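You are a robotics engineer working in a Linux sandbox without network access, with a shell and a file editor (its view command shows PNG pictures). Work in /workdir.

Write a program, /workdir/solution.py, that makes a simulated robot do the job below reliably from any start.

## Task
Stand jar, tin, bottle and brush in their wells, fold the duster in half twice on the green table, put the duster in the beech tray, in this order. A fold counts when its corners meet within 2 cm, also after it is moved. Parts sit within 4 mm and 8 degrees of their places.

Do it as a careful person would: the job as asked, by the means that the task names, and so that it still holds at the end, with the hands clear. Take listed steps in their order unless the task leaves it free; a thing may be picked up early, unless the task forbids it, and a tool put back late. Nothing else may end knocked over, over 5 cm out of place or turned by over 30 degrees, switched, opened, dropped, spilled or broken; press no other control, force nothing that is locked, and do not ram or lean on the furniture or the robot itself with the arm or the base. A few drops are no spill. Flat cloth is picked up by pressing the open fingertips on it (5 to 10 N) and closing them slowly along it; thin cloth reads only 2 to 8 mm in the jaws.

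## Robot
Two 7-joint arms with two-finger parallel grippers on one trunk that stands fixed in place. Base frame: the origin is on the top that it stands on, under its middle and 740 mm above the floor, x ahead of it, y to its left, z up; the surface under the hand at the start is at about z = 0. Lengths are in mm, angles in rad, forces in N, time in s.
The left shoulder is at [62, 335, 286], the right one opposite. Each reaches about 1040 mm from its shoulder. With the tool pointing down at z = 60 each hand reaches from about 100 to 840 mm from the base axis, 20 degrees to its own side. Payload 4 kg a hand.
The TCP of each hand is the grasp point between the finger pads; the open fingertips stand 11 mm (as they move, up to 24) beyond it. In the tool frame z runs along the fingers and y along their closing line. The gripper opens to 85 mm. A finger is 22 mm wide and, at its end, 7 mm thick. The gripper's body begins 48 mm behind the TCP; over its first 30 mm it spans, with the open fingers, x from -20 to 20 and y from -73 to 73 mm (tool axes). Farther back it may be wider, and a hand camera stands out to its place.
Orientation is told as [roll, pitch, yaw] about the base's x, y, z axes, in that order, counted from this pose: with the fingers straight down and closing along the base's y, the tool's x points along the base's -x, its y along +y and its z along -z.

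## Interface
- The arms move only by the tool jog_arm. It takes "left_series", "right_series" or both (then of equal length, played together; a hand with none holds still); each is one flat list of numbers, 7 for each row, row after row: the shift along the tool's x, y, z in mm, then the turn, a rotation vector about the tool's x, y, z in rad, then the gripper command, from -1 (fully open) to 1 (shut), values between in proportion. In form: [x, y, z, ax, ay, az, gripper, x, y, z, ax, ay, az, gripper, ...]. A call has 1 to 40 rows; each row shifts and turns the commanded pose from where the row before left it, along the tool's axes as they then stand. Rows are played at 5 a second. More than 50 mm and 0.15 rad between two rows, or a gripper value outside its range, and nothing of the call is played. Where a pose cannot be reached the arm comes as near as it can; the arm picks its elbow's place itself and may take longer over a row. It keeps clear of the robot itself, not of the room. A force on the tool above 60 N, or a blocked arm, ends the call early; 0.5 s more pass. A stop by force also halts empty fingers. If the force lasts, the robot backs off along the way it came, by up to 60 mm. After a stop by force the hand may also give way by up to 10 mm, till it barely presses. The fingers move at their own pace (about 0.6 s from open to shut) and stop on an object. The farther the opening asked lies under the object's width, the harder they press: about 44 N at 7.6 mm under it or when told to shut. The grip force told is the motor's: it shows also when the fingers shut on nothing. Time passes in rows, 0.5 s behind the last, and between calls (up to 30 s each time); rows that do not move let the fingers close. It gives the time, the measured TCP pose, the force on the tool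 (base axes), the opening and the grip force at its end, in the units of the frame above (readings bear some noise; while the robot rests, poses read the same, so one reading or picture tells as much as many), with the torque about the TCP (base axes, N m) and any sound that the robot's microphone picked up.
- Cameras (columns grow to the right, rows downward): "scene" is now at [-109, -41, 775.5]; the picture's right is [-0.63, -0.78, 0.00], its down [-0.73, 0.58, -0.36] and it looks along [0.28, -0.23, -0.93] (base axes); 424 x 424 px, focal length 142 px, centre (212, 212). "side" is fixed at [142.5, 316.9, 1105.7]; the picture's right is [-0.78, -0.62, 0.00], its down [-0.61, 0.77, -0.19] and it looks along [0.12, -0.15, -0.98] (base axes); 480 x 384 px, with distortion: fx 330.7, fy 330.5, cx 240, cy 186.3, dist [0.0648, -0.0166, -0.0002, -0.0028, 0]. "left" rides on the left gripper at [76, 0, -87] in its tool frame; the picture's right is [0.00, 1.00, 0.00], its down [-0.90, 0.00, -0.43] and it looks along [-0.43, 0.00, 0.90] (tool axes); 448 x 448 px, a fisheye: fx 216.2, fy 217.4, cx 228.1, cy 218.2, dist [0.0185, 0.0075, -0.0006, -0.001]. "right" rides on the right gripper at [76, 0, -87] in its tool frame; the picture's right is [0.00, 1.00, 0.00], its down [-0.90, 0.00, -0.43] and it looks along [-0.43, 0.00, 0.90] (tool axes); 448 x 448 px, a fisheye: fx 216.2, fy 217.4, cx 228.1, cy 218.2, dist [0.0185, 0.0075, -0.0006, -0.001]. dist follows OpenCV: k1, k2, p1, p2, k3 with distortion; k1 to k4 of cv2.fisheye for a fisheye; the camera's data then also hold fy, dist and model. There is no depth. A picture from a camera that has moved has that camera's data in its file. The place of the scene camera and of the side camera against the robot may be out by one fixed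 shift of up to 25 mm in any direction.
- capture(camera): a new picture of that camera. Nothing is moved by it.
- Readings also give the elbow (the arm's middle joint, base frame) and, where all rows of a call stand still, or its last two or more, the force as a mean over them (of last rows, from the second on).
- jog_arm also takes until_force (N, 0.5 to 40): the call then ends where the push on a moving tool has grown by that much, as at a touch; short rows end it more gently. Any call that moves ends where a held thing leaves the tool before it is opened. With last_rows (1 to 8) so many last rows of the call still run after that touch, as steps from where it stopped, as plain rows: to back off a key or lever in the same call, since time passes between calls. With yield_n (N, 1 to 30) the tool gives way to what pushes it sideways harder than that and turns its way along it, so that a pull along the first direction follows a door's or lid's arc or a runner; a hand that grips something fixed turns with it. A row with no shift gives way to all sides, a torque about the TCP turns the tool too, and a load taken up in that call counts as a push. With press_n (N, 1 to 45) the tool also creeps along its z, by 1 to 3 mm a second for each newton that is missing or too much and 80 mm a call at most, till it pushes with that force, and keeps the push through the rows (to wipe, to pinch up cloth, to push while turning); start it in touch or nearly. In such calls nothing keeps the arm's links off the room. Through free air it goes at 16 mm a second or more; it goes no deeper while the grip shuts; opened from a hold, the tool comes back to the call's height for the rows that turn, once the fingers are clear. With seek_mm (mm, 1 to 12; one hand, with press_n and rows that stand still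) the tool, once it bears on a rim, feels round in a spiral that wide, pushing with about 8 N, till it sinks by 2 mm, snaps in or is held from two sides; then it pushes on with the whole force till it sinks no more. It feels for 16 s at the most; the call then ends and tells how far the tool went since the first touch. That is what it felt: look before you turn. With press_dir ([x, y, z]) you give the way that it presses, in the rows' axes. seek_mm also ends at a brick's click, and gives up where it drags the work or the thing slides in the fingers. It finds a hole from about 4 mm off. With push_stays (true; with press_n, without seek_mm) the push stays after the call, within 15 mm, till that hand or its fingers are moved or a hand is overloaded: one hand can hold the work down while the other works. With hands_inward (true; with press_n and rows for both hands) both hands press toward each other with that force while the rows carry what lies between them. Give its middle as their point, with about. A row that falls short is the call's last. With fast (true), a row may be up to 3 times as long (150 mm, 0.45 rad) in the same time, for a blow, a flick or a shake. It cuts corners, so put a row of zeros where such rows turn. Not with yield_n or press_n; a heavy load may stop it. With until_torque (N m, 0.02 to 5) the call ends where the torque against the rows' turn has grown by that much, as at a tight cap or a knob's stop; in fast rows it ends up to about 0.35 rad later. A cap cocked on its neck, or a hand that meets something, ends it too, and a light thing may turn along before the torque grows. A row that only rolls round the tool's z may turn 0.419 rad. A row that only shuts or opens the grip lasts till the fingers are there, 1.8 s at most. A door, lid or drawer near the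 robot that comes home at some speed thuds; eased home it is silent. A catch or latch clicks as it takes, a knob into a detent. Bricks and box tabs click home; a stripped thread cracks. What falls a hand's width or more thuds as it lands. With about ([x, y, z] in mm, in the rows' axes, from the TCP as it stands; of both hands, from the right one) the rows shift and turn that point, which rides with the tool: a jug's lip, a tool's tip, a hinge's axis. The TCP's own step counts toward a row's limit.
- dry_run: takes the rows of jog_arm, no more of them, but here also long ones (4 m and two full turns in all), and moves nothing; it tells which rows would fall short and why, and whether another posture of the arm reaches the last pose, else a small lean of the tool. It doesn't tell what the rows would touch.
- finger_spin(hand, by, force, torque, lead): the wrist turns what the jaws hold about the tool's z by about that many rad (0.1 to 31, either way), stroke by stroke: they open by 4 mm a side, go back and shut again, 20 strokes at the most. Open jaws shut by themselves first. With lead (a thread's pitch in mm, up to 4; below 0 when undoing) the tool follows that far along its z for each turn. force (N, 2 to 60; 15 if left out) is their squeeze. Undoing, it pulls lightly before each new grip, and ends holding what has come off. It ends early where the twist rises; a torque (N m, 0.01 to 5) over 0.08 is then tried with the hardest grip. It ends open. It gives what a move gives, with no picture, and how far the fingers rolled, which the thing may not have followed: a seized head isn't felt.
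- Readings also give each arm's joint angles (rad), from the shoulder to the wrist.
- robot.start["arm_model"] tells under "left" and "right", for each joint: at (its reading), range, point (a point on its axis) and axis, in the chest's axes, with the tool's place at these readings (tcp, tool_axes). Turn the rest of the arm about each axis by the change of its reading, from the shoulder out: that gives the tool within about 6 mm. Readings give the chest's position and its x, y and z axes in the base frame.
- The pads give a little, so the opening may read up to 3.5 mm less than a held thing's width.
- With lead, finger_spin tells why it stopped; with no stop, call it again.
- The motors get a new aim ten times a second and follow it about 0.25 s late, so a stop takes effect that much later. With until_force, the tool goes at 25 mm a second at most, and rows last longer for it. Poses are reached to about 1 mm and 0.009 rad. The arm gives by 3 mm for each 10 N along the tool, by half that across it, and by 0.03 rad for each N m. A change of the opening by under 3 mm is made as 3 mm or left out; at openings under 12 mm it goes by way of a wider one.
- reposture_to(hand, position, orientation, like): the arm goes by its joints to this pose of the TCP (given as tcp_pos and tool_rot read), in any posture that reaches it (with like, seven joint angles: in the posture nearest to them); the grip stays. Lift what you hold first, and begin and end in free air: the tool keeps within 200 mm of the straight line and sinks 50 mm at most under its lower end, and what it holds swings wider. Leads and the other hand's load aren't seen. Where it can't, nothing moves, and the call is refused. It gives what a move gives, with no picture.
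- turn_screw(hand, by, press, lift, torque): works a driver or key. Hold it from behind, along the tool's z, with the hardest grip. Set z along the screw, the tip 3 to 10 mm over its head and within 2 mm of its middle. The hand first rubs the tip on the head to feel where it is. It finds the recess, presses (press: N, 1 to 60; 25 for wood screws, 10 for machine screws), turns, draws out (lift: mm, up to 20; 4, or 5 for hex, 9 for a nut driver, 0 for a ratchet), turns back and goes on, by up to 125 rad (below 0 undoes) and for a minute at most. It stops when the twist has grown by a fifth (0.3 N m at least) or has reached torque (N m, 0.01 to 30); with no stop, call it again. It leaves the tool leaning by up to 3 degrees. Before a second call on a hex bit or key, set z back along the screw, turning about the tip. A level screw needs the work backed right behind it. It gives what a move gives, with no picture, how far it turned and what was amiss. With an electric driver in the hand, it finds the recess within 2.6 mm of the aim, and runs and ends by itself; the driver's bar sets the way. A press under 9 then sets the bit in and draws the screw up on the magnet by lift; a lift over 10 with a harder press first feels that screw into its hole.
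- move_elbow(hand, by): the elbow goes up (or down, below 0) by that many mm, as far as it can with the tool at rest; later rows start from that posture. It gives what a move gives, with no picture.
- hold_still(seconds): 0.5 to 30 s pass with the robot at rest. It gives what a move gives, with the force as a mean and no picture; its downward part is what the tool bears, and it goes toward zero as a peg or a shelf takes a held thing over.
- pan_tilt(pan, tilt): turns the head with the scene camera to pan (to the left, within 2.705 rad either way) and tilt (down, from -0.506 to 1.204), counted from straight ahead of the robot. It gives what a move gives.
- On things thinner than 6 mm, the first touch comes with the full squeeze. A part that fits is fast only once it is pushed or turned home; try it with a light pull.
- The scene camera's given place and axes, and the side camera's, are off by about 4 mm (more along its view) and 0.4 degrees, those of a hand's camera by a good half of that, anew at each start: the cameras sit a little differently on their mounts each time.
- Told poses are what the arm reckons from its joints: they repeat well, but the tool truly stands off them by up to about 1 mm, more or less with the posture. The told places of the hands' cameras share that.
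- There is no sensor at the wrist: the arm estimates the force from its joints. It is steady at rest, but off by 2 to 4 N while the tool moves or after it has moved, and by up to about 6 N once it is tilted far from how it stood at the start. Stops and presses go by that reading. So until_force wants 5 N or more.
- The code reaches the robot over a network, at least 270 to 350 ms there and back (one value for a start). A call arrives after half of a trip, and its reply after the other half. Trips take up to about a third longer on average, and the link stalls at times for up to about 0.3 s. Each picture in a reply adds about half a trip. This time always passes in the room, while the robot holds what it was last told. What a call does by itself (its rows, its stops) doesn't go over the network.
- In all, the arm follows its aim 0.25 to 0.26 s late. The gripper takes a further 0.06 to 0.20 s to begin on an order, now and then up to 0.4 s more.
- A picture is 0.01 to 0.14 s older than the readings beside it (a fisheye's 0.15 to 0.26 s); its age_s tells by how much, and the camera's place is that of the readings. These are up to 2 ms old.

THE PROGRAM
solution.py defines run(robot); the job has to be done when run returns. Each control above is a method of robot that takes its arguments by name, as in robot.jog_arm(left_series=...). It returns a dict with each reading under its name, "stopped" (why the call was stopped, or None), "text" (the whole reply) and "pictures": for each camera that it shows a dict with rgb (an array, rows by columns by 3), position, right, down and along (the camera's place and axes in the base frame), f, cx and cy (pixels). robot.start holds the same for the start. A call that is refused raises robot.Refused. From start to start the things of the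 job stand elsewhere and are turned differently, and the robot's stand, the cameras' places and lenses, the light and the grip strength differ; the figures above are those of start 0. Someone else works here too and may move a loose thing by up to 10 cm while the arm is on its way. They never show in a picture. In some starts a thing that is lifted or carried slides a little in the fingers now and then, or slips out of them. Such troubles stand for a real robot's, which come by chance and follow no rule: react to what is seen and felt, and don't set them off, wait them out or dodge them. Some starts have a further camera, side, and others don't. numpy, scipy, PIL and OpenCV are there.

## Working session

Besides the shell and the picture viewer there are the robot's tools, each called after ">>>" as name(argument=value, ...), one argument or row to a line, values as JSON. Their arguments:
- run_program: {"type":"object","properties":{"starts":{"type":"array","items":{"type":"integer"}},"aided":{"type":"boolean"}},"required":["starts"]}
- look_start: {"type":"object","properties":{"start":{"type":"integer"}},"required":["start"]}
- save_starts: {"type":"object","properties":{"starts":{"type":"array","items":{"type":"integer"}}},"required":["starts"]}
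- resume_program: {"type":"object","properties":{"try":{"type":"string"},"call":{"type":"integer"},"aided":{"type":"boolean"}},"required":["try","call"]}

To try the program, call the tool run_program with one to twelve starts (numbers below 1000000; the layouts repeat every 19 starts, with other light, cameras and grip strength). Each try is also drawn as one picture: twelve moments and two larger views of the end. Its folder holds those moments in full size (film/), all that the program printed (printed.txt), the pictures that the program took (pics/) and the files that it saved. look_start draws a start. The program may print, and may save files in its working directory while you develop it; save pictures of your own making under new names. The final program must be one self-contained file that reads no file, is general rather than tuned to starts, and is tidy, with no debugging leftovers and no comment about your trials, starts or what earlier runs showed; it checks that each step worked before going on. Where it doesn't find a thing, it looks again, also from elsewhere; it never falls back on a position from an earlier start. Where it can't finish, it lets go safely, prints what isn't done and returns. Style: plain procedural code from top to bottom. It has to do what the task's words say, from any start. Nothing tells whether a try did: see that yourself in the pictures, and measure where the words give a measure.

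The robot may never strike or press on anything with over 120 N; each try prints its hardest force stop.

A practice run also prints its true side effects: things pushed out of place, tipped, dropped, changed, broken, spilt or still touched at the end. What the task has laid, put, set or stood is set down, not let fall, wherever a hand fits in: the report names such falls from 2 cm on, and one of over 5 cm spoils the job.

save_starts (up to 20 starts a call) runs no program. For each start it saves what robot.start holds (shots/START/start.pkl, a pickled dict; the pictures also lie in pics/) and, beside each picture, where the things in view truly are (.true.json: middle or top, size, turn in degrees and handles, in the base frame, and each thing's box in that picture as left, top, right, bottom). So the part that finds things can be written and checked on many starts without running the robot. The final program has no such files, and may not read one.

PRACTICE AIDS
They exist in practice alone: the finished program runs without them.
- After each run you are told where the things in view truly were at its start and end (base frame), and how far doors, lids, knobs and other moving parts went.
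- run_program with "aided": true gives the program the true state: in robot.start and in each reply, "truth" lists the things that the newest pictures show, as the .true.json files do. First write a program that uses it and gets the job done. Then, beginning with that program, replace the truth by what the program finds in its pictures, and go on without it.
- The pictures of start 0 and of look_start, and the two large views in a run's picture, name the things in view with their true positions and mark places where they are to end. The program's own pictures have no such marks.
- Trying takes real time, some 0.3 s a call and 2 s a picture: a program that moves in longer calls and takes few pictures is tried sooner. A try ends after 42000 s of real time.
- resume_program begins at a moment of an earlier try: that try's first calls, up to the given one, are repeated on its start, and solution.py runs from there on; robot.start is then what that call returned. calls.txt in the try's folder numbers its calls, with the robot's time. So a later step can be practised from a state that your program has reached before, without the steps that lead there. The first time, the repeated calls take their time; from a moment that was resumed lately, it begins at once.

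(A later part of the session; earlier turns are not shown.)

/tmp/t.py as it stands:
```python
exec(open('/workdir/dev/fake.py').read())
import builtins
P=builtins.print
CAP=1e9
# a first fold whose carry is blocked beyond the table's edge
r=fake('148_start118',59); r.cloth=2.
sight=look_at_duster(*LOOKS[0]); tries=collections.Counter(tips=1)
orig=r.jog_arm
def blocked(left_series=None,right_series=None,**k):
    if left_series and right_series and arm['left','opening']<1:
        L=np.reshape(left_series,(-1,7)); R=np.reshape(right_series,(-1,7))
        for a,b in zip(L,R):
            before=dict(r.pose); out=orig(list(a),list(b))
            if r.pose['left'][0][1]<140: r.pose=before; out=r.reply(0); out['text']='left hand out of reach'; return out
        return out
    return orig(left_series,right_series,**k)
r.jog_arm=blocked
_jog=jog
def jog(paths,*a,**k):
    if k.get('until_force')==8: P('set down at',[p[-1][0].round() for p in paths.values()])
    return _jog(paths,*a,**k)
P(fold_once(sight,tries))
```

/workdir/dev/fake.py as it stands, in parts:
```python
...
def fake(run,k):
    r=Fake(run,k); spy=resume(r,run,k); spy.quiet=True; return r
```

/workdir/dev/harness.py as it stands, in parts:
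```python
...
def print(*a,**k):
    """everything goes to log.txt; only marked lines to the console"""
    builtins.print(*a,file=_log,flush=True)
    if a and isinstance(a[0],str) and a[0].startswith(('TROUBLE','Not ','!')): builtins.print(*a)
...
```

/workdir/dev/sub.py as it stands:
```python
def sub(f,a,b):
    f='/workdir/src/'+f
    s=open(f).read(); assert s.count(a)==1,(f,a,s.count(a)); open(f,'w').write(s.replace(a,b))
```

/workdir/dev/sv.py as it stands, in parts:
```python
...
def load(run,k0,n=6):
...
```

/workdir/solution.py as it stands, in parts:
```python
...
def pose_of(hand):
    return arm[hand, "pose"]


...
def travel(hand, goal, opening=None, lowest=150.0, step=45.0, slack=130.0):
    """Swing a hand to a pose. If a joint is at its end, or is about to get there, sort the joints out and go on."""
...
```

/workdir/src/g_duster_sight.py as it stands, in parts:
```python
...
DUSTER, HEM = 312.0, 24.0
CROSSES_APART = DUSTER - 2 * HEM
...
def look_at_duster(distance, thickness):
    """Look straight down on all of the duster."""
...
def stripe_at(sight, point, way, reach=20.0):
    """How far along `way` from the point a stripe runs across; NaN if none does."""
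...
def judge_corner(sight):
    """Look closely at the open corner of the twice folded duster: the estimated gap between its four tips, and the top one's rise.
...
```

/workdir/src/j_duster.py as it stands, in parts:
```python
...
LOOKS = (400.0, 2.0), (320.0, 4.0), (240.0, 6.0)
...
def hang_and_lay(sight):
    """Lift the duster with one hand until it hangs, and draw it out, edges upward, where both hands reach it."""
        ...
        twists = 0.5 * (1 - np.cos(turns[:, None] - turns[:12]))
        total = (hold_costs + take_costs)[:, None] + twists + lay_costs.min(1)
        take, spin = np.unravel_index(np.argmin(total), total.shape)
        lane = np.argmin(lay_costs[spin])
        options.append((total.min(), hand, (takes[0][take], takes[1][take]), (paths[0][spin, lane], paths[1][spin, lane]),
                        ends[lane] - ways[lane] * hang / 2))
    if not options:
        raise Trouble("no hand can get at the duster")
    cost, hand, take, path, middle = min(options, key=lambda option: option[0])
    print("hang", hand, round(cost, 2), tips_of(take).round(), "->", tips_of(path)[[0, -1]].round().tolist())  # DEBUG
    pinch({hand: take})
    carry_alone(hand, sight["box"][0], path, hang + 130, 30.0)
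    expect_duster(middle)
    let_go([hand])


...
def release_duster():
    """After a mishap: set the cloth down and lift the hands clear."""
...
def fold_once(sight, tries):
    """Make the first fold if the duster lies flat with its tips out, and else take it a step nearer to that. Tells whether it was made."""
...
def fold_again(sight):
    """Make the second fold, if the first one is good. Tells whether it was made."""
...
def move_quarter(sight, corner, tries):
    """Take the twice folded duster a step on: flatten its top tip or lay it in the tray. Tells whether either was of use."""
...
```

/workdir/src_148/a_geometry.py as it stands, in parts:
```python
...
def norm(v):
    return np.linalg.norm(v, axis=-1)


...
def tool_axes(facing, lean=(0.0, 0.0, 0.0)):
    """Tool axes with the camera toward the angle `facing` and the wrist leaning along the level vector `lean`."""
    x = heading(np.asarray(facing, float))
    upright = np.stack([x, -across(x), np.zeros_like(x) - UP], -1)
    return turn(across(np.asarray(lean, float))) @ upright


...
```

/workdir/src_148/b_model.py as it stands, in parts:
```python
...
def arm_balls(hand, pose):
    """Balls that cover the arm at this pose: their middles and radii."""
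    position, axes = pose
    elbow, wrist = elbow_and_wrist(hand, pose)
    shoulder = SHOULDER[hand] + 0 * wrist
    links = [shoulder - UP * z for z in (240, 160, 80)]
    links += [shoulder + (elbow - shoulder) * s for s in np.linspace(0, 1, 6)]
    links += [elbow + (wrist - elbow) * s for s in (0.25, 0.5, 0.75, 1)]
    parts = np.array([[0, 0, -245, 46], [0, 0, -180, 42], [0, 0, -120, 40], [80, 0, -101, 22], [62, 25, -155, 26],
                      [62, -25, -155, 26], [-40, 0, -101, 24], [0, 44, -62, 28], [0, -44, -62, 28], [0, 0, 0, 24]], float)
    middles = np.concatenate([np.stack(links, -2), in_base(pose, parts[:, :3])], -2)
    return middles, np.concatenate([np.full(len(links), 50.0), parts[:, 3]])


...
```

```bash
cd /workdir; sed -n '/^def extent/,/^def is_quarter/p' src/g_duster_sight.py; for r in 101:66 119:52 107:51 107:42 112:45 96:47; do n=$(grep -n "sight v0${r#*:}" runs/148_start${r%:*}/log.txt | cut -d: -f1); echo "== $r"; sed -n "$((n-11)),$((n+2))p" runs/148_start${r%:*}/log.txt | grep -v "^corners\|^sight" | cut -c1-200; done
```

```text
def extent(sight, start, way, breadth=30.0):
    """How far the duster reaches from a point along a direction."""
    lines = start + across(way) * np.linspace(-breadth / 2, breadth / 2, 7)[:, None, None] + way * np.arange(0.5, 330)[:, None]
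    return read_at(sight, sight["mask"].astype(np.float32), lines).sum(-1).mean()


def stripe_at(sight, point, way, reach=20.0):
    """How far along `way` from the point a stripe runs across; NaN if none does."""
    steps = np.arange(-reach, reach + 0.5)
    layers = (round(angle_of(across(way)) / STRIPE_ANGLES[1]) + np.arange(-3, 4)) % len(STRIPE_ANGLES)
    lines = point + across(way) * np.linspace(-10, 10, 5)[:, None, None] + way * steps[:, None]
    values = read_at(sight, sight["stripes"][layers].max(0), lines).mean(0)
    weights = np.maximum(values - 0.5 * values.max(), 0) * (np.abs(steps - steps[np.argmax(values)]) < 8)
    return weights @ steps / weights.sum() if values.max() > 0.35 else np.nan


def tip_reach(sight, start, outward):
    """How far a corner of the duster reaches from a point on its diagonal."""
    lines = start + outward * np.arange(0.5, 90)[:, None] + across(outward) * np.linspace(-14, 14, 15)[:, None, None]
    return read_at(sight, ndimage.gaussian_filter(sight["mask"].astype(np.float32), 0.5), lines).sum(-1).max()


def corners_of(sight):
    """The four corners of the duster's outline, in turn.

    Each tells: the way outward, its cross if that lies open, where its tip should be and how far short of that the cloth ends,
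    and whether it is sharp or curled over. Where it hangs over the table's edge it counts as sharp.
    """
    middle, angle, *size = sight["box"]
    sides, corners = heading(angle + np.array([0, np.pi / 2])), []
    for diagonal in heading(angle + np.pi / 4 + np.arange(4) * np.pi / 2):
        tip = middle + np.sign(sides @ diagonal) * size / 2 @ sides
        crosses = [(place, -unit(ways.sum(0)), TIP_REACH) for _, place, ways in sight["crosses"]
                   if norm(place + diagonal * 38 - tip) < 26 and ways.sum(0) @ diagonal < -1.2]
        start, outward, reach = crosses[0] if crosses else (tip - diagonal * 80, diagonal, 76.0)
        tip, short = start + outward * reach, reach - tip_reach(sight, start, outward)
        overhangs = box_distance(tip, scene["table"]) > 2
        corners.append(dict(outward=outward, cross=start if crosses else None, tip=tip, short=short,
                            sharp=bool(crosses) and short > -9 and (short < CURLED or overhangs),
                            curled=CURLED + 5 * (not crosses) <= short < 50 and not overhangs))
    print("corners", [(c["tip"][:2].round().tolist(), round(float(c["short"]), 1), c["cross"] is not None) for c in corners])  # DEBUG
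    return corners


def look_at_cross(cross, outward, level):
    """Look closely and straight down on a cross. Gives what is seen and the cross's place in that, or None."""
    try:
        close = read_duster(look_at(at_height(cross + outward * 14, level), 135), cross, level)
    except Trouble:
        return None
    for _, place, ways in close["crosses"] if close else []:
        if norm(place - cross) < 15 and ways.sum(0) @ outward < -1:
            return close, place
    return None


def look_at_tip(sight, corner):
    """A corner of the spread duster as a close look shows it, if it does."""
    cross, outward = corner["cross"], corner["outward"]
    scene["solids"]["duster"] = sight["box"], 15.0
    found = None if cross is None else look_at_cross(cross, outward, ground(cross) + 2.0)
    if found is None:
        return corner
    close, cross = found
    print("close", round(corner["short"], 1), round(TIP_REACH - tip_reach(close, cross, outward), 1))  # DEBUG
    return dict(corner, tip=cross + outward * TIP_REACH, short=TIP_REACH - tip_reach(close, cross, outward))


def is_flat(sight):
    """Whether the duster has the outline that it should have when it is spread."""
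    return sight["area"] > 0.87 and 285 < min(sight["box"][2:]) and max(sight["box"][2:]) < 340


def middle_lines(sight, crosses):
    """The middle lines that can be told from a straight edge of the spread duster between two of these crosses.

    Each is: how far it is in doubt, its points on the two side stripes, and the way from the straight edge to it.
    """
    lines = []
    for a, b in itertools.combinations(crosses, 2):
        if abs(norm(b - a) - CROSSES_APART) > 9:
            continue
        middle, along = (a + b) / 2, unit(b - a)
        inward = across(along) * np.sign(across(along) @ (sight["box"][0] - middle))
        places = middle + along * np.array([-70, 0, 70])[:, None] + inward * np.array([0, CROSSES_APART])[:, None, None]
        near, far = (np.array([stripe_at(sight, place, inward, 30) for place in row]) for row in places)
        far[box_distance(places[1], scene["table"]) > -8] = 0
        points = np.array([a, b]) + inward * (CROSSES_APART / 2 + np.mean(near) / 2 + np.minimum(far[[0, 2], None], 0) / 4)
        if np.isnan(points).any():
            continue
        sides = np.array([stripe_at(sight, point, way) for point, way in zip(points, (-along, along))])
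        points = points + np.array([-along, along]) * np.nan_to_num(sides)[:, None]
        hems = np.array([extent(sight, point, way) for point, way in zip(points, (-along, along))])
        doubts = [np.abs(near).max(), np.abs(far).max() / 2, abs(norm(b - a) - CROSSES_APART), abs(sides.sum()) / 2,
                  np.abs(hems - HEM).max() / 2]
        print("line", near.round(1), far.round(1), round(norm(b - a)), sides.round(1), hems.round(1))  # DEBUG
        if not np.isnan(doubts).any():
            lines.append((max(doubts), points, inward))
    return lines


def half_of(sight):
    """Measure the duster after one fold. None if it does not look like that."""
    middle, angle, length, width = sight["box"]
    if not (0.43 < sight["area"] < 0.6 and 295 < max(length, width) < 345 and 140 < min(length, width) < 195):
        return None
    for inward in heading(angle + np.array([0, np.pi]) + np.pi / 2 * (length > width)):
        points = middle - inward * 54 + across(inward) * np.array([-90, 90])[:, None]
        points = points + inward * np.array([[stripe_at(sight, point, inward, 25)] for point in points])
        if not np.isnan(points).any():
            break
    else:
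        return None
    base, along = points.mean(0), unit(points[1] - points[0])
    inward = -across(along)
    depths, hems = (np.array([extent(sight, base + along * s, way) for s in (-105, 0, 105)]) for way in (inward, -inward))
    ends = np.array([[extent(sight, base + inward * s, way) for way in (-along, along)] for s in (25, 100)])
    sides = np.array([[stripe_at(sight, base + inward * s + way * CROSSES_APART / 2, way) for way in (-along, along)] for s in (25, 100)])
    shifts = (ends[:, 1] - ends[:, 0]) / 2
    half = dict(inward=inward, hem=base + along * shifts[0] - inward * (hems[1] - 1.5),
                fold=base + along * shifts[1] + inward * depths[1], depths=depths, hems=hems, ends=ends, sides=sides)
    half["error"] = max(2 * np.abs(depths - (CROSSES_APART / 2 - 1)).max(), np.abs(ends.sum(1) - DUSTER).max())
    print("half", depths.round(1), hems.round(1), ends.round(1).tolist(), sides.round(1).tolist())  # DEBUG
    return half


def is_quarter(sight):
== 101:66
close 2.9 0.3
   true [[409.0, -144.0, 4.0], [184.0, -349.0, 1.0], [374.0, -587.0, 1.0], [610.0, -383.0, 1.0]] 0.97 gaps [304, 444, 305, 312, 427, 312]
line [-0.9 -1.2 -3.1] [-0.9 -1.7 -3.8] 259 [-3.   5.9] [25.9 21.7]
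line [-0.1 -0.9  0. ] [-5.2 -3.5 -1.5] 264 [-2.8  1.7] [25.6 25.5]
line [1.3 1.  0.6] [-3.1 -1.2 -0.4] 260 [ 8.2 -4.7] [25.5 25.7]
line [0.4 0.1 0.1] [-0.  -0.8 -0.1] 265 [-5.6  2.5] [21.7 26.1]
pair 1.51 275 [[309.0, -256.0, 0.0], [482.0, -470.0, 0.0]] -> [[265.0, -272.0, 11.0], [475.0, -448.0, 11.0]] [-0.64 -0.77  0.  ]
pressed {'left': -1.0, 'right': -1.0} [5.7, 4.2]
lifted [1.5, 2.2]
   true [[334.0, -156.0, 4.0], [368.0, -148.0, 1.0], [590.0, -374.0, 3.0], [579.0, -354.0, 1.0]] 0.52 gaps [35, 336, 317, 315, 295, 23]
half [118.4 123.9 134.3] [42.8 36.7 24. ] [[163.1999969482422, 161.8000030517578], [160.89999389648438, 152.3000030517578]] [[7.4, -9.7], [5.4, -9.6]]
== 119:52
close 1.8 0.1
close 1.4 0.5
   true [[158.0, -267.0, 1.0], [399.0, -414.0, 1.0], [574.0, -158.0, 1.0], [308.0, 2.0, 1.0]] 0.93 gaps [282, 430, 310, 308, 426, 310]
line [-1.3 -2.3 -3.9] [ -3.7  -8.1 -12.3] 256 [-0.1  0. ] [25.3 17.7]
line [-1.3 -1.4 -1.8] [-14.2  -9.1  -9.2] 261 [ 0.7 -4.3] [25.7 25. ]
line [-1.3 -1.4 -1.9] [-9.9 -7.4 -4.4] 260 [-0.2 -4.4] [17.  25.2]
pair 1.16 268 [[430.0, -89.0, 0.0], [283.0, -313.0, 0.0]] -> [[512.0, -297.0, 11.0], [248.0, -343.0, 11.0]] [ 0.17 -0.98  0.  ]
pressed {'left': -1.0, 'right': -1.0} [6.5, 9.4]
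lifted [2.3, 2.3]
   true [[198.0, -227.0, 2.0], [211.0, -197.0, 1.0], [525.0, -171.0, 4.0], [506.0, -161.0, 2.0]] 0.51 gaps [33, 332, 315, 315, 297, 22]
half [117.3 127.6 136.1] [42.5 31.7 24.4] [[161.89999389648438, 161.1999969482422], [161.8000030517578, 152.6999969482422]] [[6.4, -6.8], [4.5, -8.6]]
== 107:51
close 3.1 1.0
   true [[399.0, 35.0, 1.0], [500.0, -260.0, 1.0], [206.0, -364.0, 1.0], [105.0, -74.0, 1.0]] 0.98 gaps [312, 443, 312, 314, 437, 307]
line [-0.7 -2.2 -1.6] [-2.  -3.3 -3.9] 264 [-0.7  0.5] [26.9 22.6]
line [-0.5 -0.3 -1.1] [ 0.3 -0.4  0.3] 262 [ 1.3 -0.7] [25.5 26.5]
line [-0.1  0.5  0.4] [0.9 0.9 1.7] 261 [ 3.2 -1.7] [25.5 26.4]
line [1.3 1.1 0.2] [-1.4 -0.1 -1.3] 265 [-1.3  0.7] [22.8 26.8]
pair 1.17 275 [[260.0, -32.0, 0.0], [351.0, -292.0, 0.0]] -> [[304.0, 15.0, 11.0], [256.0, -255.0, 11.0]] [-0.98  0.17  0.  ]
pressed {'left': -1.0, 'right': -1.0} [6.4, 8.4]
lifted [2.1, 2.3]
   true [[432.0, 24.0, 2.0], [390.0, -289.0, 3.0], [383.0, -303.0, 1.0], [445.0, 4.0, 1.0]] 0.52 gaps [316, 331, 16, 24, 298, 313]
half [119.8 125.2 133.7] [37.9 35.1 24.6] [[165.60000610351562, 162.1999969482422], [163.0, 155.0]] [[5.7, -6.2], [6.0, -5.7]]
== 107:42
close 0.9 0.1
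bend left 2.69 [510.  12.   0.] [ 0. -0.  0.]
   true [[212.0, 3.0, 1.0], [505.0, 14.0, 1.0], [525.0, -299.0, 1.0], [215.0, -301.0, 1.0]] 0.95 gaps [293, 435, 314, 304, 428, 310]
line [-3.2 -2.2 -0.4] [-12.9  -8.2  -6.2] 265 [-3.1  0.1] [25.5 26.4]
line [ 1.9 -0.6  0.3] [0. 0. 0.] 260 [-1.7  3.4] [25.2 26.4]
line [-2.  -4.2 -1.7] [-5.  -6.7 -2.1] 260 [-0.5 -1.9] [25.  25.1]
pair 1.23 274 [[375.0, -11.0, 0.0], [375.0, -285.0, 0.0]] -> [[304.0, 15.0, 11.0], [256.0, -255.0, 11.0]] [-0.98  0.17  0.  ]
pressed {'left': np.float64(0.440713772019766), 'right': np.float64(0.8407137720197682)} [0.0, 2.0]
lifted [2.3, 2.1]
   true [[460.0, 2.0, 3.0], [424.0, 8.0, 4.0], [365.0, -301.0, 3.0], [379.0, -304.0, 1.0]] 0.51 gaps [37, 318, 315, 317, 315, 14]
half [150.1 129.3 106.1] [22.5 37.3 43.7] [[158.1999969482422, 160.89999389648438], [146.39999389648438, 126.4000015258789]] [[2.2, 2.0], [-11.0, 12.6]]
== 112:45
close 0.1 -1.0
   true [[167.0, -36.0, 2.0], [243.0, -327.0, 1.0], [543.0, -262.0, 1.0], [465.0, 41.0, 1.0]] 0.95 gaps [301, 439, 307, 308, 430, 313]
line [-1.9 -0.8 -0.9] [-6.9 -6.8 -6.7] 260 [ 2.7 -3.4] [26.1 19.1]
line [ 0.5 -1.3 -1.6] [-4.4 -6.2 -5.1] 264 [ 2.1 -7.8] [26.1 26. ]
line [0.1 2.7 2. ] [-4.5 -2.4 -1.6] 256 [0.  1.8] [26.3 25.7]
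line [0.6 2.8 4.7] [-4.8 -3.2 -0.3] 261 [ 1.9 -3.9] [19.1 26.2]
pair 0.81 270 [[318.0, -15.0, 0.0], [387.0, -276.0, 0.0]] -> [[520.0, -15.0, 11.0], [520.0, -285.0, 11.0]] [ 1. -0.  0.]
pressed {'left': -1.0, 'right': -1.0} [7.9, 8.5]
lifted [2.3, 2.3]
   true [[381.0, 10.0, 2.0], [379.0, -304.0, 3.0], [385.0, -313.0, 1.0], [388.0, 4.0, 1.0]] 0.51 gaps [314, 323, 11, 9, 308, 317]
half [134.1 134.3 136.4] [23.9 26.2 23.1] [[159.10000610351562, 157.1999969482422], [156.60000610351562, 158.5]] [[-2.2, 0.8], [-2.2, -0.1]]
== 96:47
stroke right 0.0 [295. 123.  -2.] [0. 0. 0.]
   true [[308.0, -166.0, 15.0], [287.0, 136.0, 2.0], [599.0, 149.0, 4.0], [614.0, -150.0, 3.0]] 0.97 gaps [303, 429, 312, 307, 434, 299]
line [-0.1 -1.5 -2.2] [-3.3 -4.3 -4.9] 266 [-2.6  0.1] [24.6 25.4]
line [2.3 4.7 2.3] [ 5.4  3.6 -1.6] 255 [3.6 2.5] [25.8 24.9]
line [-5.6 -5.7 -2.5] [-1.9 -6.7 -6.6] 262 [-4.2  3.6] [26.  25.1]
line [ 1.1 -1.4 -3.9] [-1.6 -4.  -7.1] 258 [ 8.1 -3.5] [25.4 24.6]
pair 1.17 275 [[583.0, -9.0, 0.0], [308.0, -19.0, 0.0]] -> [[528.0, 140.0, 11.0], [252.0, 140.0, 11.0]] [0. 1. 0.]
pressed {'left': -1.0, 'right': -1.0} [8.7, 9.3]
lifted [2.0, 2.5]
   true [[240.0, 0.0, 2.0], [238.0, 5.0, 1.0], [552.0, 1.0, 1.0], [552.0, 2.0, 3.0]] 0.49 gaps [5, 312, 314, 312, 314, 2]
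half [128.5 131.7 131.5] [23.7 26.4 26.9] [[158.89999389648438, 156.5], [159.10000610351562, 158.39999389648438]] [[3.7, -4.5], [2.5, 0.1]]
```

```bash
cd /workdir; cat dev/d2.py | head -40; sed -n '/^def record/,/^def /p' dev/harness.py | head -40; for d in src_124 src_128 src_130 src_134 src_141 src_147; do grep -h "^FOLD_SHIFT\|^PINCH_OPENING\|^FIRST_FOLD" $d/*.py | cut -c1-150 | tr '\n' ';'; echo; done; ls -d runs/1[2-4]* | cut -c6-8 | uniq -c | tr '\n' ' '
```

```text
import json,glob,sys,numpy as np
def ac(w): return np.array([-w[1],w[0],0])
for d in sorted(sum([glob.glob(f'/workdir/runs/{r}_*') for r in sys.argv[1:]],[])):
    try: L=[json.loads(l) for l in open(d+'/rec.jsonl')]
    except Exception: continue
    for x in L:
        if x['stage']==1 and x['C']:
            C=np.array(x['C']); w=np.array(x['plan']['way']); m=C.mean(0)
            print(d[-12:],'half v',x['v'],x['m'] and round(x['m']['error']),' '.join(f'{i}({(c-m)@w:.0f},{(c-m)@ac(w):.0f},z{c[2]:.0f})' for i,c in enumerate(C)),'drag',x['plan']['drag'],'cost',round(x['plan']['cost'],1), 'doubt',round(x['plan'].get('doubt',0),1),x['plan'].get('sign'))
        if x['stage']==2 and x['C']:
            C=np.array(x['C']); w=np.array(x['last']); o=np.argsort(-C[:,2]); m=C[o[-1]]; mid=np.r_[x['box'][:2],0]
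            a=ac(w)*np.sign(ac(w)@(m-mid)); j=x['judge'] or {}
            if j:
                A=np.array(j['arms']); k=np.argsort(-np.abs(A@w)); js=f"short {np.round(j['short'])[k]} long {np.round(j['long'])[k]} blunt {j['blunt']:.0f} rise {j['rise']:.0f}"
            else: js=''
            print(d[-12:],'   T' if x['tray'] else '   Q','v',x['v'],' '.join(f'{i}({(C[i]-m)@-w:.0f},{(C[i]-m)@a:.0f},z{C[i,2]:.0f})' for i in o),'gap',round(max(np.linalg.norm(p-q) for p in C for q in C)),'/',round(min(x['m']['gap'],99)),js,x['lifted'],np.round(x['box'][3:]))
def record(stage,sight,m,smoothed=False):
    if stage==0 and arm['readings']['time_s']>CAP: raise Enough
    C=true_corners(); p=arm.get('plan') or {}
    d=dict(stage=stage,v=arm['robot'].k,call=arm['robot'].n,t=arm['readings']['time_s'],area=sight['area'],smoothed=smoothed,C=None if C is None else C.tolist(),m=plain(m),plan=plain(p),lifted=arm.get('lifted'),shut=arm.get('shut'),tray=bool(ground(sight['box'][0])==TRAY_FLOOR))
    if stage==2:
        d.update(judge=plain(arm.pop('judge',None)),last=scene['last fold'].tolist(),box=plain(np.r_[sight['box'][0][:2],sight['box'][1:]]),traybox=plain(np.r_[scene['solids']['tray'][0][0][:2],scene['solids']['tray'][0][1]]),var=arm.get('var'))
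        if 'path' in p: d.update(endlean=plain(lean_of(p['path'][1][-1])),takelean=plain(lean_of(p['take'][1])))
    if 'paths' in p: d['leans']=[lean_of(p['paths'][h][1][-1]).round(2).tolist() for h in HANDS]; d['swing']=float(wrap(angle_of(p['lines'][-1])-angle_of(p['lines'][0]))); d['takeleans']=[lean_of(p['take'][h][1]).round(2).tolist() for h in HANDS]
    open('rec.jsonl','a').write(json.dumps(d,default=float)+'\n')
    g=gaps()
    if stage==2: OUT.append(('t' if d['tray'] else 'q')+(str(max(g)) if g else '')+f'/{min(m["gap"],99):.0f}')
    elif stage in('curled','turned','rises','stroked'):
        if g: OUT.append(stage[0].upper()+flat_code(C))
    elif g and stage!=0: OUT.append(f'F{d["t"]:.0f}' if stage=='flat' else ('x' if m is None else 'h')+str(sorted(g)[1]))
def held(tag,hand,way):
PINCH_OPENING = 38.0;FIRST_FOLD = dict(SPREAD, span=278.0, width=DUSTER + 24, hang=150.0, drag=150.0, draw=0.0, lead=0.0, release=26.0, step=25.0);
PINCH_OPENING = 38.0;FIRST_FOLD = dict(SPREAD, span=278.0, width=DUSTER + 24, hang=150.0, drag=150.0, draw=0.0, lead=0.0, release=26.0, step=25.0);
PINCH_OPENING = 38.0;FIRST_FOLD = dict(SPREAD, span=278.0, width=DUSTER + 24, hang=150.0, drag=150.0, draw=0.0, lead=0.0, release=26.0, step=25.0);
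PINCH_OPENING = 38.0;FIRST_FOLD = dict(SPREAD, span=278.0, width=DUSTER + 24, hang=150.0, drag=150.0, draw=0.0, lead=0.0, tries=1, release=26.0, step=25.0);
PINCH_OPENING = 38.0;FIRST_FOLD = dict(STRETCH, span=278.0, width=DUSTER + 24, hang=150.0, drag=150.0, tries=1, release=26.0, step=25.0);FOLD_SHIFT = 2.5;
PINCH_OPENING = 38.0;FIRST_FOLD = dict(STRETCH, span=278.0, width=DUSTER + 24, hang=150.0, drag=150.0, tries=1, release=26.0, step=25.0);FOLD_SHIFT = 2.5;
      1 120       1 121       1 122       1 123       1 124       1 125       1 126       1 127      12 128      12 129       1 130      12 132       1 133      12 134       1 135       1 136       1 137       1 138      12 139       1 140      12 141       1 142       1 143       1 144       1 145       1 146      12 147      12 148 
```

```bash
cd /workdir; cat > dev/d9.py <<'E'
import glob,re,numpy as np,json
rows=[]
for d in sorted(sum([glob.glob(f'/workdir/runs/{r}_*') for r in (128,129,132,134,139,141,147,148)],[])):
    L=open(d+'/log.txt').read().split('\n')
    T=[(i,np.array(json.loads(re.match(r'\s+true (\[\[.*\]\])',l).group(1))),float(l.split(']]')[1].split()[0])) for i,l in enumerate(L) if l.startswith('   true [[')]
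    for (i,A,a),(j,B,b) in zip(T,T[1:]):
        if not(a>.85 and .44<b<.6): continue
        P=[l for l in L[i:j] if l.startswith('pair')]
        if len(P)!=1 or any(l.startswith(('carry','Looking')) for l in L[i:j]): continue
        m=re.match(r'pair \S+ (\d+) (\[\[.*?\]\]) -> (\[\[.*?\]\]) \[(.*)\]',P[0])
        if not 255<int(m.group(1))<285: continue
        take,end,way=np.array(json.loads(m.group(2))),np.array(json.loads(m.group(3))),np.array(m.group(4).split(),float)
        lifted=json.loads([l for l in L[i:j] if l.startswith('lifted')][0][7:]); pr=[l for l in L[i:j] if l.startswith('pressed')][0]; F=json.loads(pr[pr.rindex('['):])
        ac=lambda w:np.array([-w[1],w[0],0])/np.hypot(*w[:2])
        body=ac(take[0]-take[1])*np.sign(ac(end[0]-end[1])@-way)
        for h in (0,1):
            k=np.argsort(np.linalg.norm(A-take[h],axis=1))[:2]; up,lo=sorted(k,key=lambda q:-(A[q]@body))
            rows.append((d[14:].replace('_start',':'),h,lo,up,(A[up]-take[h])@body,(take[h]-A[lo])@body,(B[lo]-B[up])@way,lifted[h],F[h],np.linalg.norm(B[lo]-B[up]),abs((take[h]-(A[up]+A[lo])/2)@ac(body))))
R=np.array([r[1:] for r in rows],float); x=(R[:,4]-R[:,3])/2; y=R[:,5]
from PIL import Image,ImageDraw
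im=Image.new('RGB',(1200,600),'white'); D=ImageDraw.Draw(im)
for k,(xs,sc,x0) in enumerate(((x,14,0),(R[:,6],150,2.2),(R[:,7],25,6))):
    for v in (-20,0,20): D.line([(400*k,300-6*v),(400*k+400,300-6*v)],'gray')
    D.line([(400*k+200,0),(400*k+200,600)],'gray')
    for r,a,b in zip(rows,xs,y):
        p=(400*k+200+(a-x0)*sc,300-6*b); D.ellipse([p[0]-3,p[1]-3,p[0]+3,p[1]+3],'red' if r[0]>'139' else 'blue')
im.save('/workdir/out/d9.png')
for lo,hi in ((-99,-3),(-3,-1),(-1,1),(1,3),(3,5),(5,99)):
    s=(x>lo)&(x<=hi); print(lo,hi,s.sum(),'median',np.median(y[s]).round(1),'bad-',(y[s]<-14).sum(),'bad+',(y[s]>14).sum(),'dist<12',(R[s,8]<12).mean().round(2))
for e in sorted({(r[2],r[3]) for r in rows}):
    s=(R[:,1]==e[0])&(R[:,2]==e[1]); print(tuple(map(int,e)),s.sum(),np.sort(y[s]).round().astype(int).tolist())
for r in rows:
    if abs(r[6])>12: print(r[0],np.round(np.array(r[1:],float),1).tolist())
E
python3 dev/d9.py
```

```text
-99 -3 52 median 10.7 bad- 3 bad+ 22 dist<12 0.33
-3 -1 23 median 7.0 bad- 0 bad+ 3 dist<12 0.74
-1 1 39 median 6.0 bad- 2 bad+ 5 dist<12 0.67
1 3 56 median 4.1 bad- 1 bad+ 5 dist<12 0.62
3 5 58 median 3.0 bad- 6 bad+ 1 dist<12 0.5
5 99 94 median -1.8 bad- 25 bad+ 1 dist<12 0.34
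(0, 1) 28 [-36, -35, -25, -23, -10, -10, -9, -5, -4, -2, -1, 0, 2, 2, 2, 2, 3, 4, 5, 5, 6, 8, 8, 9, 14, 19, 21, 36]
(0, 3) 43 [-78, -26, -13, -13, -11, -11, -9, -9, -9, -7, -2, -2, -1, -1, 0, 0, 0, 0, 1, 1, 1, 1, 1, 2, 2, 3, 3, 3, 4, 4, 5, 5, 5, 5, 5, 6, 6, 6, 7, 10, 10, 12, 21]
(1, 0) 48 [-54, -30, -28, -27, -23, -14, -5, -3, -1, 0, 0, 1, 1, 1, 2, 2, 2, 3, 3, 4, 5, 5, 5, 5, 5, 6, 6, 6, 7, 7, 7, 9, 9, 9, 9, 12, 13, 13, 14, 14, 15, 16, 19, 19, 24, 27, 41, 44]
(1, 2) 43 [-45, -34, -29, -14, -12, -12, -7, -6, -4, 1, 1, 2, 2, 3, 3, 3, 3, 4, 4, 4, 4, 4, 4, 4, 5, 6, 6, 7, 8, 8, 8, 9, 9, 9, 9, 10, 11, 13, 13, 18, 22, 23, 28]
(2, 1) 42 [-105, -30, -26, -23, -20, -15, -11, -7, -6, -6, -4, -2, -2, 0, 0, 1, 2, 3, 3, 3, 3, 3, 3, 3, 4, 4, 4, 5, 5, 5, 6, 6, 6, 6, 7, 8, 9, 9, 10, 12, 13, 22]
(2, 3) 48 [-94, -37, -37, -26, -20, -18, -16, -16, -15, -15, -14, -12, -7, -6, -5, -5, -4, -4, -2, -1, 1, 1, 1, 1, 1, 1, 2, 2, 2, 2, 3, 3, 4, 4, 5, 5, 5, 6, 6, 7, 7, 7, 7, 8, 11, 11, 13, 17]
(3, 0) 42 [-30, -17, -16, -15, -11, 0, 1, 2, 3, 4, 5, 5, 5, 6, 6, 6, 6, 7, 7, 7, 7, 7, 8, 8, 9, 9, 9, 9, 10, 10, 16, 16, 16, 18, 19, 19, 20, 20, 26, 27, 29, 29]
(3, 2) 28 [-24, -15, -14, 0, 0, 2, 2, 3, 3, 5, 5, 7, 8, 8, 8, 9, 9, 10, 10, 10, 11, 14, 14, 15, 16, 23, 24, 25]
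128:46 [1.0, 3.0, 2.0, 157.0, 142.0, 14.0, 2.4, 6.9, 14.3, 16.5]
128:46 [1.0, 1.0, 0.0, 157.0, 140.0, 27.0, 2.4, 10.7, 30.7, 7.5]
128:48 [0.0, 3.0, 0.0, 157.6, 135.2, 26.6, 2.4, 3.8, 32.6, 5.7]
128:48 [1.0, 2.0, 1.0, 143.4, 151.0, 12.5, 1.9, 7.4, 15.9, 19.8]
128:51 [1.0, 1.0, 2.0, 148.3, 154.9, 13.0, 2.1, 5.6, 13.0, 14.8]
128:52 [1.0, 1.0, 0.0, 153.2, 118.1, 40.8, 1.9, 6.4, 60.1, 4.3]
128:54 [1.0, 1.0, 2.0, 152.0, 140.8, 12.9, 2.3, 6.3, 24.8, 7.8]
129:57 [1.0, 0.0, 1.0, 118.7, 123.8, 36.2, 3.6, 6.3, 40.4, 9.4]
129:57 [0.0, 2.0, 1.0, 109.0, 158.4, -26.1, 2.3, 10.9, 53.2, 9.9]
129:57 [0.0, 1.0, 0.0, 143.9, 120.6, 44.2, 2.1, 9.1, 67.6, 8.7]
129:57 [1.0, 2.0, 3.0, 148.5, 145.8, -13.7, 2.1, 6.1, 38.9, 17.2]
129:60 [0.0, 2.0, 3.0, 140.9, 161.0, -26.5, 2.4, 8.6, 26.9, 13.2]
129:60 [1.0, 1.0, 0.0, 147.7, 156.6, -23.4, 2.4, 9.5, 23.4, 20.6]
129:60 [1.0, 0.0, 1.0, 135.6, 158.7, -24.7, 1.9, 11.1, 24.7, 12.6]
129:62 [1.0, 2.0, 3.0, 144.2, 159.3, -16.0, 2.4, 9.9, 49.7, 5.9]
129:65 [0.0, 1.0, 0.0, 151.6, 158.6, -13.7, 2.4, 8.1, 22.2, 20.4]
129:65 [1.0, 2.0, 3.0, 125.1, 157.7, -36.6, 1.7, 6.9, 43.0, 6.4]
129:65 [0.0, 2.0, 1.0, 149.2, 163.5, -30.0, 2.0, 8.4, 31.0, 16.0]
129:65 [1.0, 3.0, 0.0, 140.1, 124.9, 29.0, 2.4, 6.5, 30.2, 14.2]
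129:66 [1.0, 2.0, 1.0, 136.5, 148.3, -22.7, 1.9, 7.2, 29.2, 14.4]
129:67 [1.0, 3.0, 2.0, 148.8, 129.2, -15.0, 2.4, 8.1, 25.8, 2.1]
129:67 [1.0, 2.0, 3.0, 119.7, 153.8, -17.8, 2.4, 11.0, 42.5, 7.9]
129:68 [0.0, 3.0, 2.0, 139.2, 97.0, -24.3, 2.1, 5.4, 28.3, 4.2]
129:68 [1.0, 0.0, 1.0, 130.7, 157.4, -35.1, 1.6, 8.8, 46.6, 6.0]
129:72 [1.0, 3.0, 0.0, 150.4, 139.3, 18.2, 2.6, 6.4, 25.1, 3.0]
129:72 [0.0, 1.0, 2.0, 145.1, 95.9, -29.1, 1.9, 8.7, 32.6, 18.0]
132:73 [0.0, 3.0, 2.0, 148.4, 137.6, 24.0, 2.4, 9.3, 27.0, 5.6]
132:75 [1.0, 0.0, 1.0, 155.0, 154.6, 20.5, 1.9, 8.7, 24.8, 11.0]
132:77 [0.0, 3.0, 0.0, 140.0, 146.0, -17.1, 2.5, 10.2, 20.6, 9.6]
132:77 [1.0, 1.0, 2.0, 155.2, 153.4, 21.6, 2.5, 8.5, 29.2, 16.0]
132:77 [1.0, 1.0, 2.0, 156.6, 144.5, 22.7, 2.5, 6.8, 30.6, 6.5]
132:77 [0.0, 1.0, 0.0, 156.6, 137.7, 23.6, 2.5, 8.3, 33.2, 11.1]
132:77 [1.0, 0.0, 1.0, 127.8, 151.9, -22.6, 2.5, 6.1, 36.2, 17.1]
132:79 [0.0, 2.0, 3.0, 99.8, 144.5, -15.6, 2.2, 7.8, 34.9, 6.0]
132:79 [1.0, 1.0, 0.0, 155.4, 156.6, 13.3, 2.2, 7.8, 13.6, 19.0]
132:79 [0.0, 3.0, 0.0, 158.5, 124.7, 25.6, 2.2, 0.4, 29.4, 9.2]
132:80 [0.0, 2.0, 3.0, 145.9, 159.1, -15.0, 2.0, 9.1, 15.6, 13.0]
132:81 [1.0, 3.0, 0.0, 147.5, 141.1, 15.8, 2.5, 8.6, 21.6, 13.1]
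132:82 [1.0, 3.0, 0.0, 153.2, 138.1, 15.9, 2.4, 8.0, 20.4, 2.9]
132:84 [1.0, 3.0, 2.0, 153.5, 137.4, 25.0, 2.4, 1.2, 39.1, 6.4]
132:84 [0.0, 2.0, 1.0, 132.6, 149.4, -15.0, 2.1, 9.2, 25.7, 18.6]
132:84 [1.0, 3.0, 0.0, 158.3, 134.5, 20.5, 2.4, 5.9, 34.5, 2.5]
134:89 [0.0, 1.0, 2.0, 150.8, 133.6, 28.2, 2.0, 6.5, 31.1, 20.7]
134:89 [1.0, 2.0, 1.0, 154.4, 156.0, 21.7, 2.0, 8.3, 27.2, 16.7]
134:92 [1.0, 3.0, 0.0, 155.0, 134.4, 19.3, 2.5, 5.0, 26.9, 10.3]
134:94 [0.0, 3.0, 2.0, 159.0, 154.0, 15.8, 2.4, 4.8, 17.7, 15.0]
134:94 [1.0, 0.0, 1.0, 140.0, 154.0, 18.9, 2.4, 8.0, 23.8, 16.0]
134:95 [0.0, 2.0, 3.0, 120.9, 154.9, -37.0, 1.9, 7.6, 47.0, 4.2]
134:95 [1.0, 1.0, 0.0, 154.1, 159.1, 14.4, 2.4, 3.5, 20.0, 15.2]
139:100 [0.0, 2.0, 1.0, 145.0, 151.6, 12.4, 2.5, 8.0, 17.8, 4.5]
139:100 [1.0, 3.0, 0.0, 156.5, 151.1, 19.2, 2.5, 10.1, 29.5, 10.2]
139:102 [1.0, 1.0, 0.0, 148.4, 150.0, 14.9, 2.3, 8.9, 16.0, 7.0]
139:102 [1.0, 1.0, 0.0, 150.5, 155.4, 18.6, 2.3, 10.5, 19.1, 13.8]
139:104 [1.0, 3.0, 2.0, 153.1, 116.4, 14.2, 2.4, 5.1, 20.1, 0.3]
139:104 [0.0, 3.0, 0.0, 149.9, 132.9, 19.9, 2.4, 6.5, 28.2, 8.5]
139:105 [1.0, 1.0, 0.0, 156.9, 149.6, 18.9, 2.2, 5.6, 21.4, 11.7]
139:109 [1.0, 3.0, 0.0, 155.3, 124.3, 29.0, 1.9, 4.4, 41.8, 1.7]
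139:110 [1.0, 1.0, 0.0, 149.8, 154.3, 16.2, 2.6, 6.1, 19.4, 12.9]
139:112 [1.0, 3.0, 0.0, 158.6, 144.4, 16.0, 2.3, 10.2, 20.6, 12.2]
139:112 [0.0, 3.0, 2.0, 152.4, 150.0, 23.2, 2.3, 4.9, 31.4, 14.7]
139:112 [1.0, 0.0, 1.0, 159.6, 153.4, 13.6, 2.3, 7.2, 19.1, 12.3]
139:112 [0.0, 1.0, 0.0, 152.0, 154.2, 13.9, 2.3, 3.8, 16.6, 15.6]
139:114 [0.0, 0.0, 3.0, 125.8, 147.6, -12.8, 2.0, 9.4, 24.5, 20.6]
139:116 [0.0, 2.0, 3.0, 135.1, 162.1, -14.9, 1.7, 7.3, 34.1, 0.5]
139:117 [0.0, 3.0, 0.0, 147.4, 158.4, -14.6, 2.5, 5.2, 15.0, 10.2]
139:117 [1.0, 2.0, 1.0, 143.5, 152.7, -19.7, 2.5, 6.4, 22.5, 16.1]
139:117 [0.0, 0.0, 3.0, 157.3, 145.6, 20.5, 2.8, 8.4, 25.8, 7.9]
139:117 [1.0, 1.0, 2.0, 152.9, 154.1, 17.6, 2.5, 6.3, 27.7, 8.8]
141:102 [0.0, 3.0, 0.0, 89.2, 196.9, -29.5, 2.0, 8.8, 69.8, 20.3]
141:102 [1.0, 2.0, 1.0, 96.0, 211.1, -105.1, 2.3, 6.9, 106.0, 13.6]
141:105 [1.0, 3.0, 2.0, 150.3, 153.2, 15.0, 2.2, 5.2, 15.2, 15.1]
141:108 [0.0, 1.0, 0.0, 149.3, 158.1, -29.6, 2.0, 6.5, 35.8, 5.0]
141:108 [1.0, 2.0, 3.0, 148.9, 149.2, -20.5, 2.4, 9.5, 29.6, 13.5]
141:114 [0.0, 0.0, 3.0, 107.8, 194.9, -78.1, 2.0, 11.1, 78.1, 9.8]
141:114 [1.0, 1.0, 2.0, 104.6, 162.9, -44.7, 2.3, 8.0, 48.2, 4.8]
141:114 [0.0, 2.0, 3.0, 114.0, 199.0, -93.7, 2.3, 7.0, 93.4, 11.3]
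141:114 [1.0, 1.0, 0.0, 71.9, 173.1, -54.0, 2.0, 8.6, 55.5, 30.2]
141:116 [0.0, 0.0, 3.0, 150.1, 162.8, -12.6, 2.3, 5.5, 24.5, 12.6]
141:116 [1.0, 1.0, 2.0, 142.8, 143.9, -33.9, 2.3, 5.9, 36.3, 7.0]
147:105 [1.0, 2.0, 3.0, 151.1, 157.9, 17.4, 1.9, 10.2, 23.9, 19.5]
147:99 [0.0, 1.0, 2.0, 147.3, 158.6, -13.7, 2.4, 8.2, 14.9, 15.1]
148:101 [0.0, 1.0, 0.0, 148.2, 155.7, -27.9, 1.5, 5.7, 35.1, 15.2]
148:104 [0.0, 0.0, 3.0, 135.8, 175.4, -26.4, 2.4, 5.3, 26.5, 13.4]
148:104 [1.0, 1.0, 2.0, 136.5, 160.5, -12.4, 2.4, 4.5, 18.6, 3.5]
148:107 [0.0, 0.0, 1.0, 130.0, 163.0, -36.3, 2.3, 0.0, 36.5, 19.5]
148:107 [1.0, 3.0, 2.0, 150.0, 160.0, -14.2, 2.1, 2.0, 14.5, 15.0]
148:107 [0.0, 3.0, 0.0, 153.3, 160.2, -16.1, 2.1, 6.4, 23.9, 14.4]
148:107 [1.0, 1.0, 0.0, 150.4, 153.8, 12.6, 2.3, 7.9, 13.0, 22.0]
148:119 [0.0, 2.0, 3.0, 151.9, 158.2, 13.0, 2.3, 6.5, 21.6, 15.2]
148:119 [1.0, 1.0, 0.0, 129.7, 152.4, -27.2, 2.3, 9.4, 32.7, 25.5]
```

View /workdir/out/d9.png

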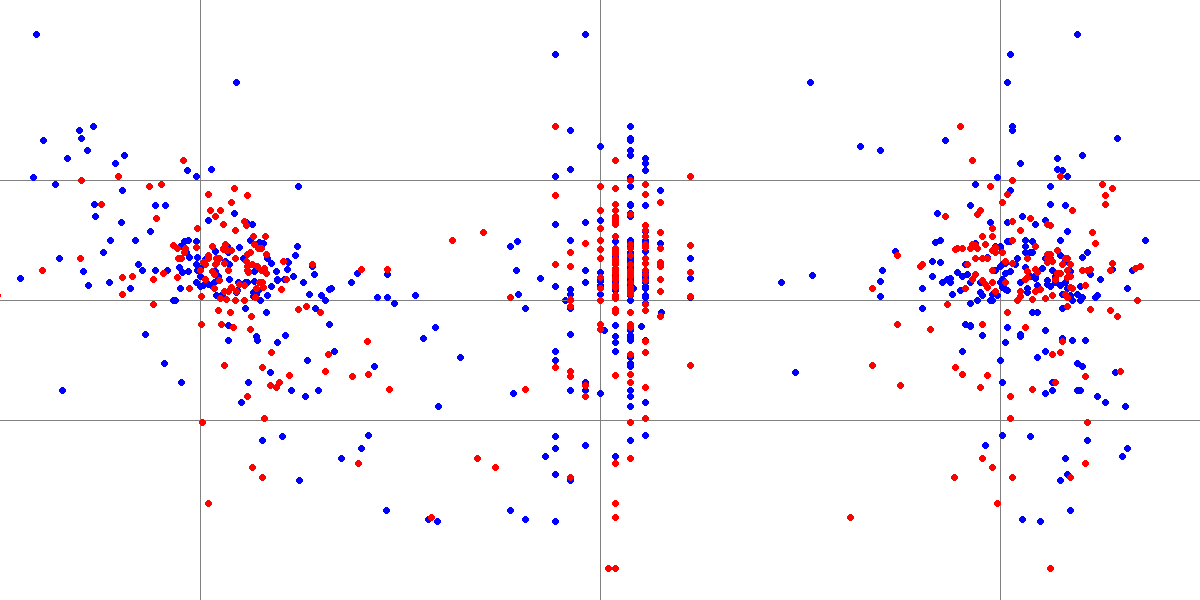

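```bash
cd /workdir; sed -i 's/^FOLD_SHIFT = 2.5/FOLD_SHIFT = 1.0/; s/^TIME_LIMIT, REAL_TIME_LIMIT = .*/TIME_LIMIT, REAL_TIME_LIMIT = 12000.0, 21000.0/' src/j_duster.py; cat src/[a-z]_*.py | grep -v '# DEBUG' > solution.py; python3 - <<'E'
import ast,re,builtins,symtable
s=open('/workdir/solution.py').read(); t=ast.parse(s)
names=[n.name for n in t.body if isinstance(n,(ast.FunctionDef,ast.ClassDef))]
for n in t.body:
    if isinstance(n,ast.Assign): names+=[x.id for a in n.targets for x in ast.walk(a) if isinstance(x,ast.Name)]
    if isinstance(n,(ast.Import,ast.ImportFrom)): names+=[(a.asname or a.name) for a in n.names]
loads={x.id for x in ast.walk(t) if isinstance(x,ast.Name) and isinstance(x.ctx,ast.Load)}
print('unused',[n for n in names if n not in loads],'dups',{n for n in names if names.count(n)>1})
def walk(tb):
    for sym in tb.get_symbols():
        if sym.is_global() and sym.is_referenced() and sym.get_name() not in names and not hasattr(builtins,sym.get_name()): print('undefined',tb.get_name(),sym.get_name())
    for c in tb.get_children(): walk(c)
walk(symtable.symtable(s,'s','exec'))
for f in ast.walk(t):
    if isinstance(f,ast.FunctionDef):
        st={x.id for x in ast.walk(f) if isinstance(x,ast.Name) and isinstance(x.ctx,ast.Store)}|{a.arg for a in f.args.args}
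        ld={x.id for x in ast.walk(f) if isinstance(x,ast.Name) and isinstance(x.ctx,ast.Load)}
        if st-ld-{'_'}: print('unused local',f.name,st-ld-{'_'})
print(len(s.split('\n')),max(map(len,s.split('\n'))),re.findall(r'open\(|truth|record\(|pickle',s))
E
head -50 solution.py; grep -n '"depths"\|"hems"\|"ends"\|"sides"' solution.py
```

```text
unused ['run', 'least_squares'] dups set()
undefined top z
undefined top name
undefined top bands
unused local arm_balls {'position', 'axes'}
unused local hang_and_lay {'cost'}
2583 144 []
"""Stand four things in their wells, fold the duster twice and lay it in the tray.

Lengths are in mm, angles in rad, places in the robot's base frame.
A pose is a pair: the TCP and the matrix of the tool's axes.
"""
import collections
import itertools
import math
import time

import cv2
import numpy as np
from scipy import ndimage
from scipy.optimize import least_squares, minimize
from scipy.spatial.transform import Rotation

HANDS = ("left", "right")
OTHER = {"left": "right", "right": "left"}
SIDE = {"left": 1, "right": -1}
UP = np.array([0.0, 0.0, 1.0])
TOOL_DOWN = np.diag([-1.0, 1.0, -1.0])

# The robot: shoulders, the lengths of upper arm, forearm and hand, and balls (x, y, z, radius) that cover the head's mast.
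SHOULDER = {"left": np.array([60.0, 330.0, 286.0]), "right": np.array([60.0, -330.0, 286.0])}
UPPER_ARM, FOREARM, HAND = 420.8, 314.3, 309.5
MAST = np.array([[0, 0, 20, 54], [45, 0, 90, 42], [0, 0, 80, 48], [-55, 0, 90, 42], [-110, 0, 100, 48], [-100, 0, 750, 80]]
                + [[8 - 0.19 * z, 0, z, 32] for z in range(140, 700, 40)])
CAMERA_AT = np.array([76.0, 0.0, -87.0])
NO_LOAD = np.zeros((0, 3))

# What the program knows while it runs: the robot's state and the things that it has found.
arm = {}
scene = {}


class Trouble(Exception):
    """A step did not work."""


# ---------------------------------------------------------------- geometry

def norm(v):
    return np.linalg.norm(v, axis=-1)


def unit(v):
    v = np.asarray(v, float)
    return v / (norm(v)[..., None] + 1e-12)
```

```bash
cd /workdir; python3 - <<'E'
exec(open('/workdir/dev/sub.py').read())
sub('a_geometry.py','import least_squares, minimize','import minimize')
sub('b_model.py','''their middles and radii."""
    position, axes = pose
''','''their middles and radii."""
''')
sub('j_duster.py','''    cost, hand, take, path, middle = min(options, key=lambda option: option[0])
    print("hang", hand, round(cost, 2), ''','''    hand, take, path, middle = min(options, key=lambda option: option[0])[1:]
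    print("hang", hand, ''')
s=open('/workdir/src/g_duster_sight.py').read()
old=s[s.index('    sides = np.array([[stripe_at(sight, base + inward * s'):s.index('def is_quarter')]
sub('g_duster_sight.py',old,'''    shifts = (ends[:, 1] - ends[:, 0]) / 2
    print("half", depths.round(1), hems.round(1), ends.round(1).tolist())  # DEBUG
    return dict(inward=inward, hem=base + along * shifts[0] - inward * (hems[1] - 1.5), fold=base + along * shifts[1] + inward * depths[1],
                error=max(2 * np.abs(depths - (CROSSES_APART / 2 - 1)).max(), np.abs(ends.sum(1) - DUSTER).max()))


''')
E
sh dev/build.sh "src/z_run.py dev/harness.py dev/x63.py"; grep -v '# DEBUG' solution.py > /tmp/nd.py; cp /tmp/nd.py solution.py; cat >> /tmp/t.py <<'E'
r=fake('148_start103',48); r.cloth=4.; sight=look_at_duster(*LOOKS[1]); P(fold_again(sight))
r=fake('148_start112',47); sight=look_at_duster(*LOOKS[2]); P(judge_corner(sight)); r.load(50); P(move_quarter(sight,dict(gap=10,rise=0),collections.Counter()))
r=fake('148_start118',48); r.cloth=0.; sight=look_at_duster(*LOOKS[0]); r.cloth=2.; bend_back=lambda *a:False; P(fold_once(sight,collections.Counter(curls=1)))
r=fake('148_start96',56); sight=look_at_duster(*LOOKS[0]); hang_and_lay(sight); release_duster()
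# a flipped shoulder on arrival is sorted once
r=fake('148_start118',59); n=[0]; _s=sort_joints
def sort_joints(h): n[0]+=1; _s(h)
shoulder_is_flipped=lambda h:True
travel('left',(np.array([330.,500,120]),tool_axes(0.5)),opening=38.); P('sorted',n,pose_of('left')[0].round())
E
timeout 250 python3 /tmp/t.py | grep -v "set down"; cat src/[a-z]_*.py | grep -v '# DEBUG' > solution.py; python3 -c "import solution"; cp solution.py dev/final_149.py; cp -r src src_149; grep -n "TIME_LIMIT =" solution.py
```

```text
True
True
{'gap': 20.297096148989667, 'rise': np.float64(-2.6225463514907426), 'tip': array([ 328.51724214, -101.57793499,    6.        ]), 'outward': array([-0.86059518, -0.50928964, -0.        ])}
True
False
sorted [1] [330. 500. 120.]
2151:TIME_LIMIT, REAL_TIME_LIMIT = 12000.0, 21000.0
```

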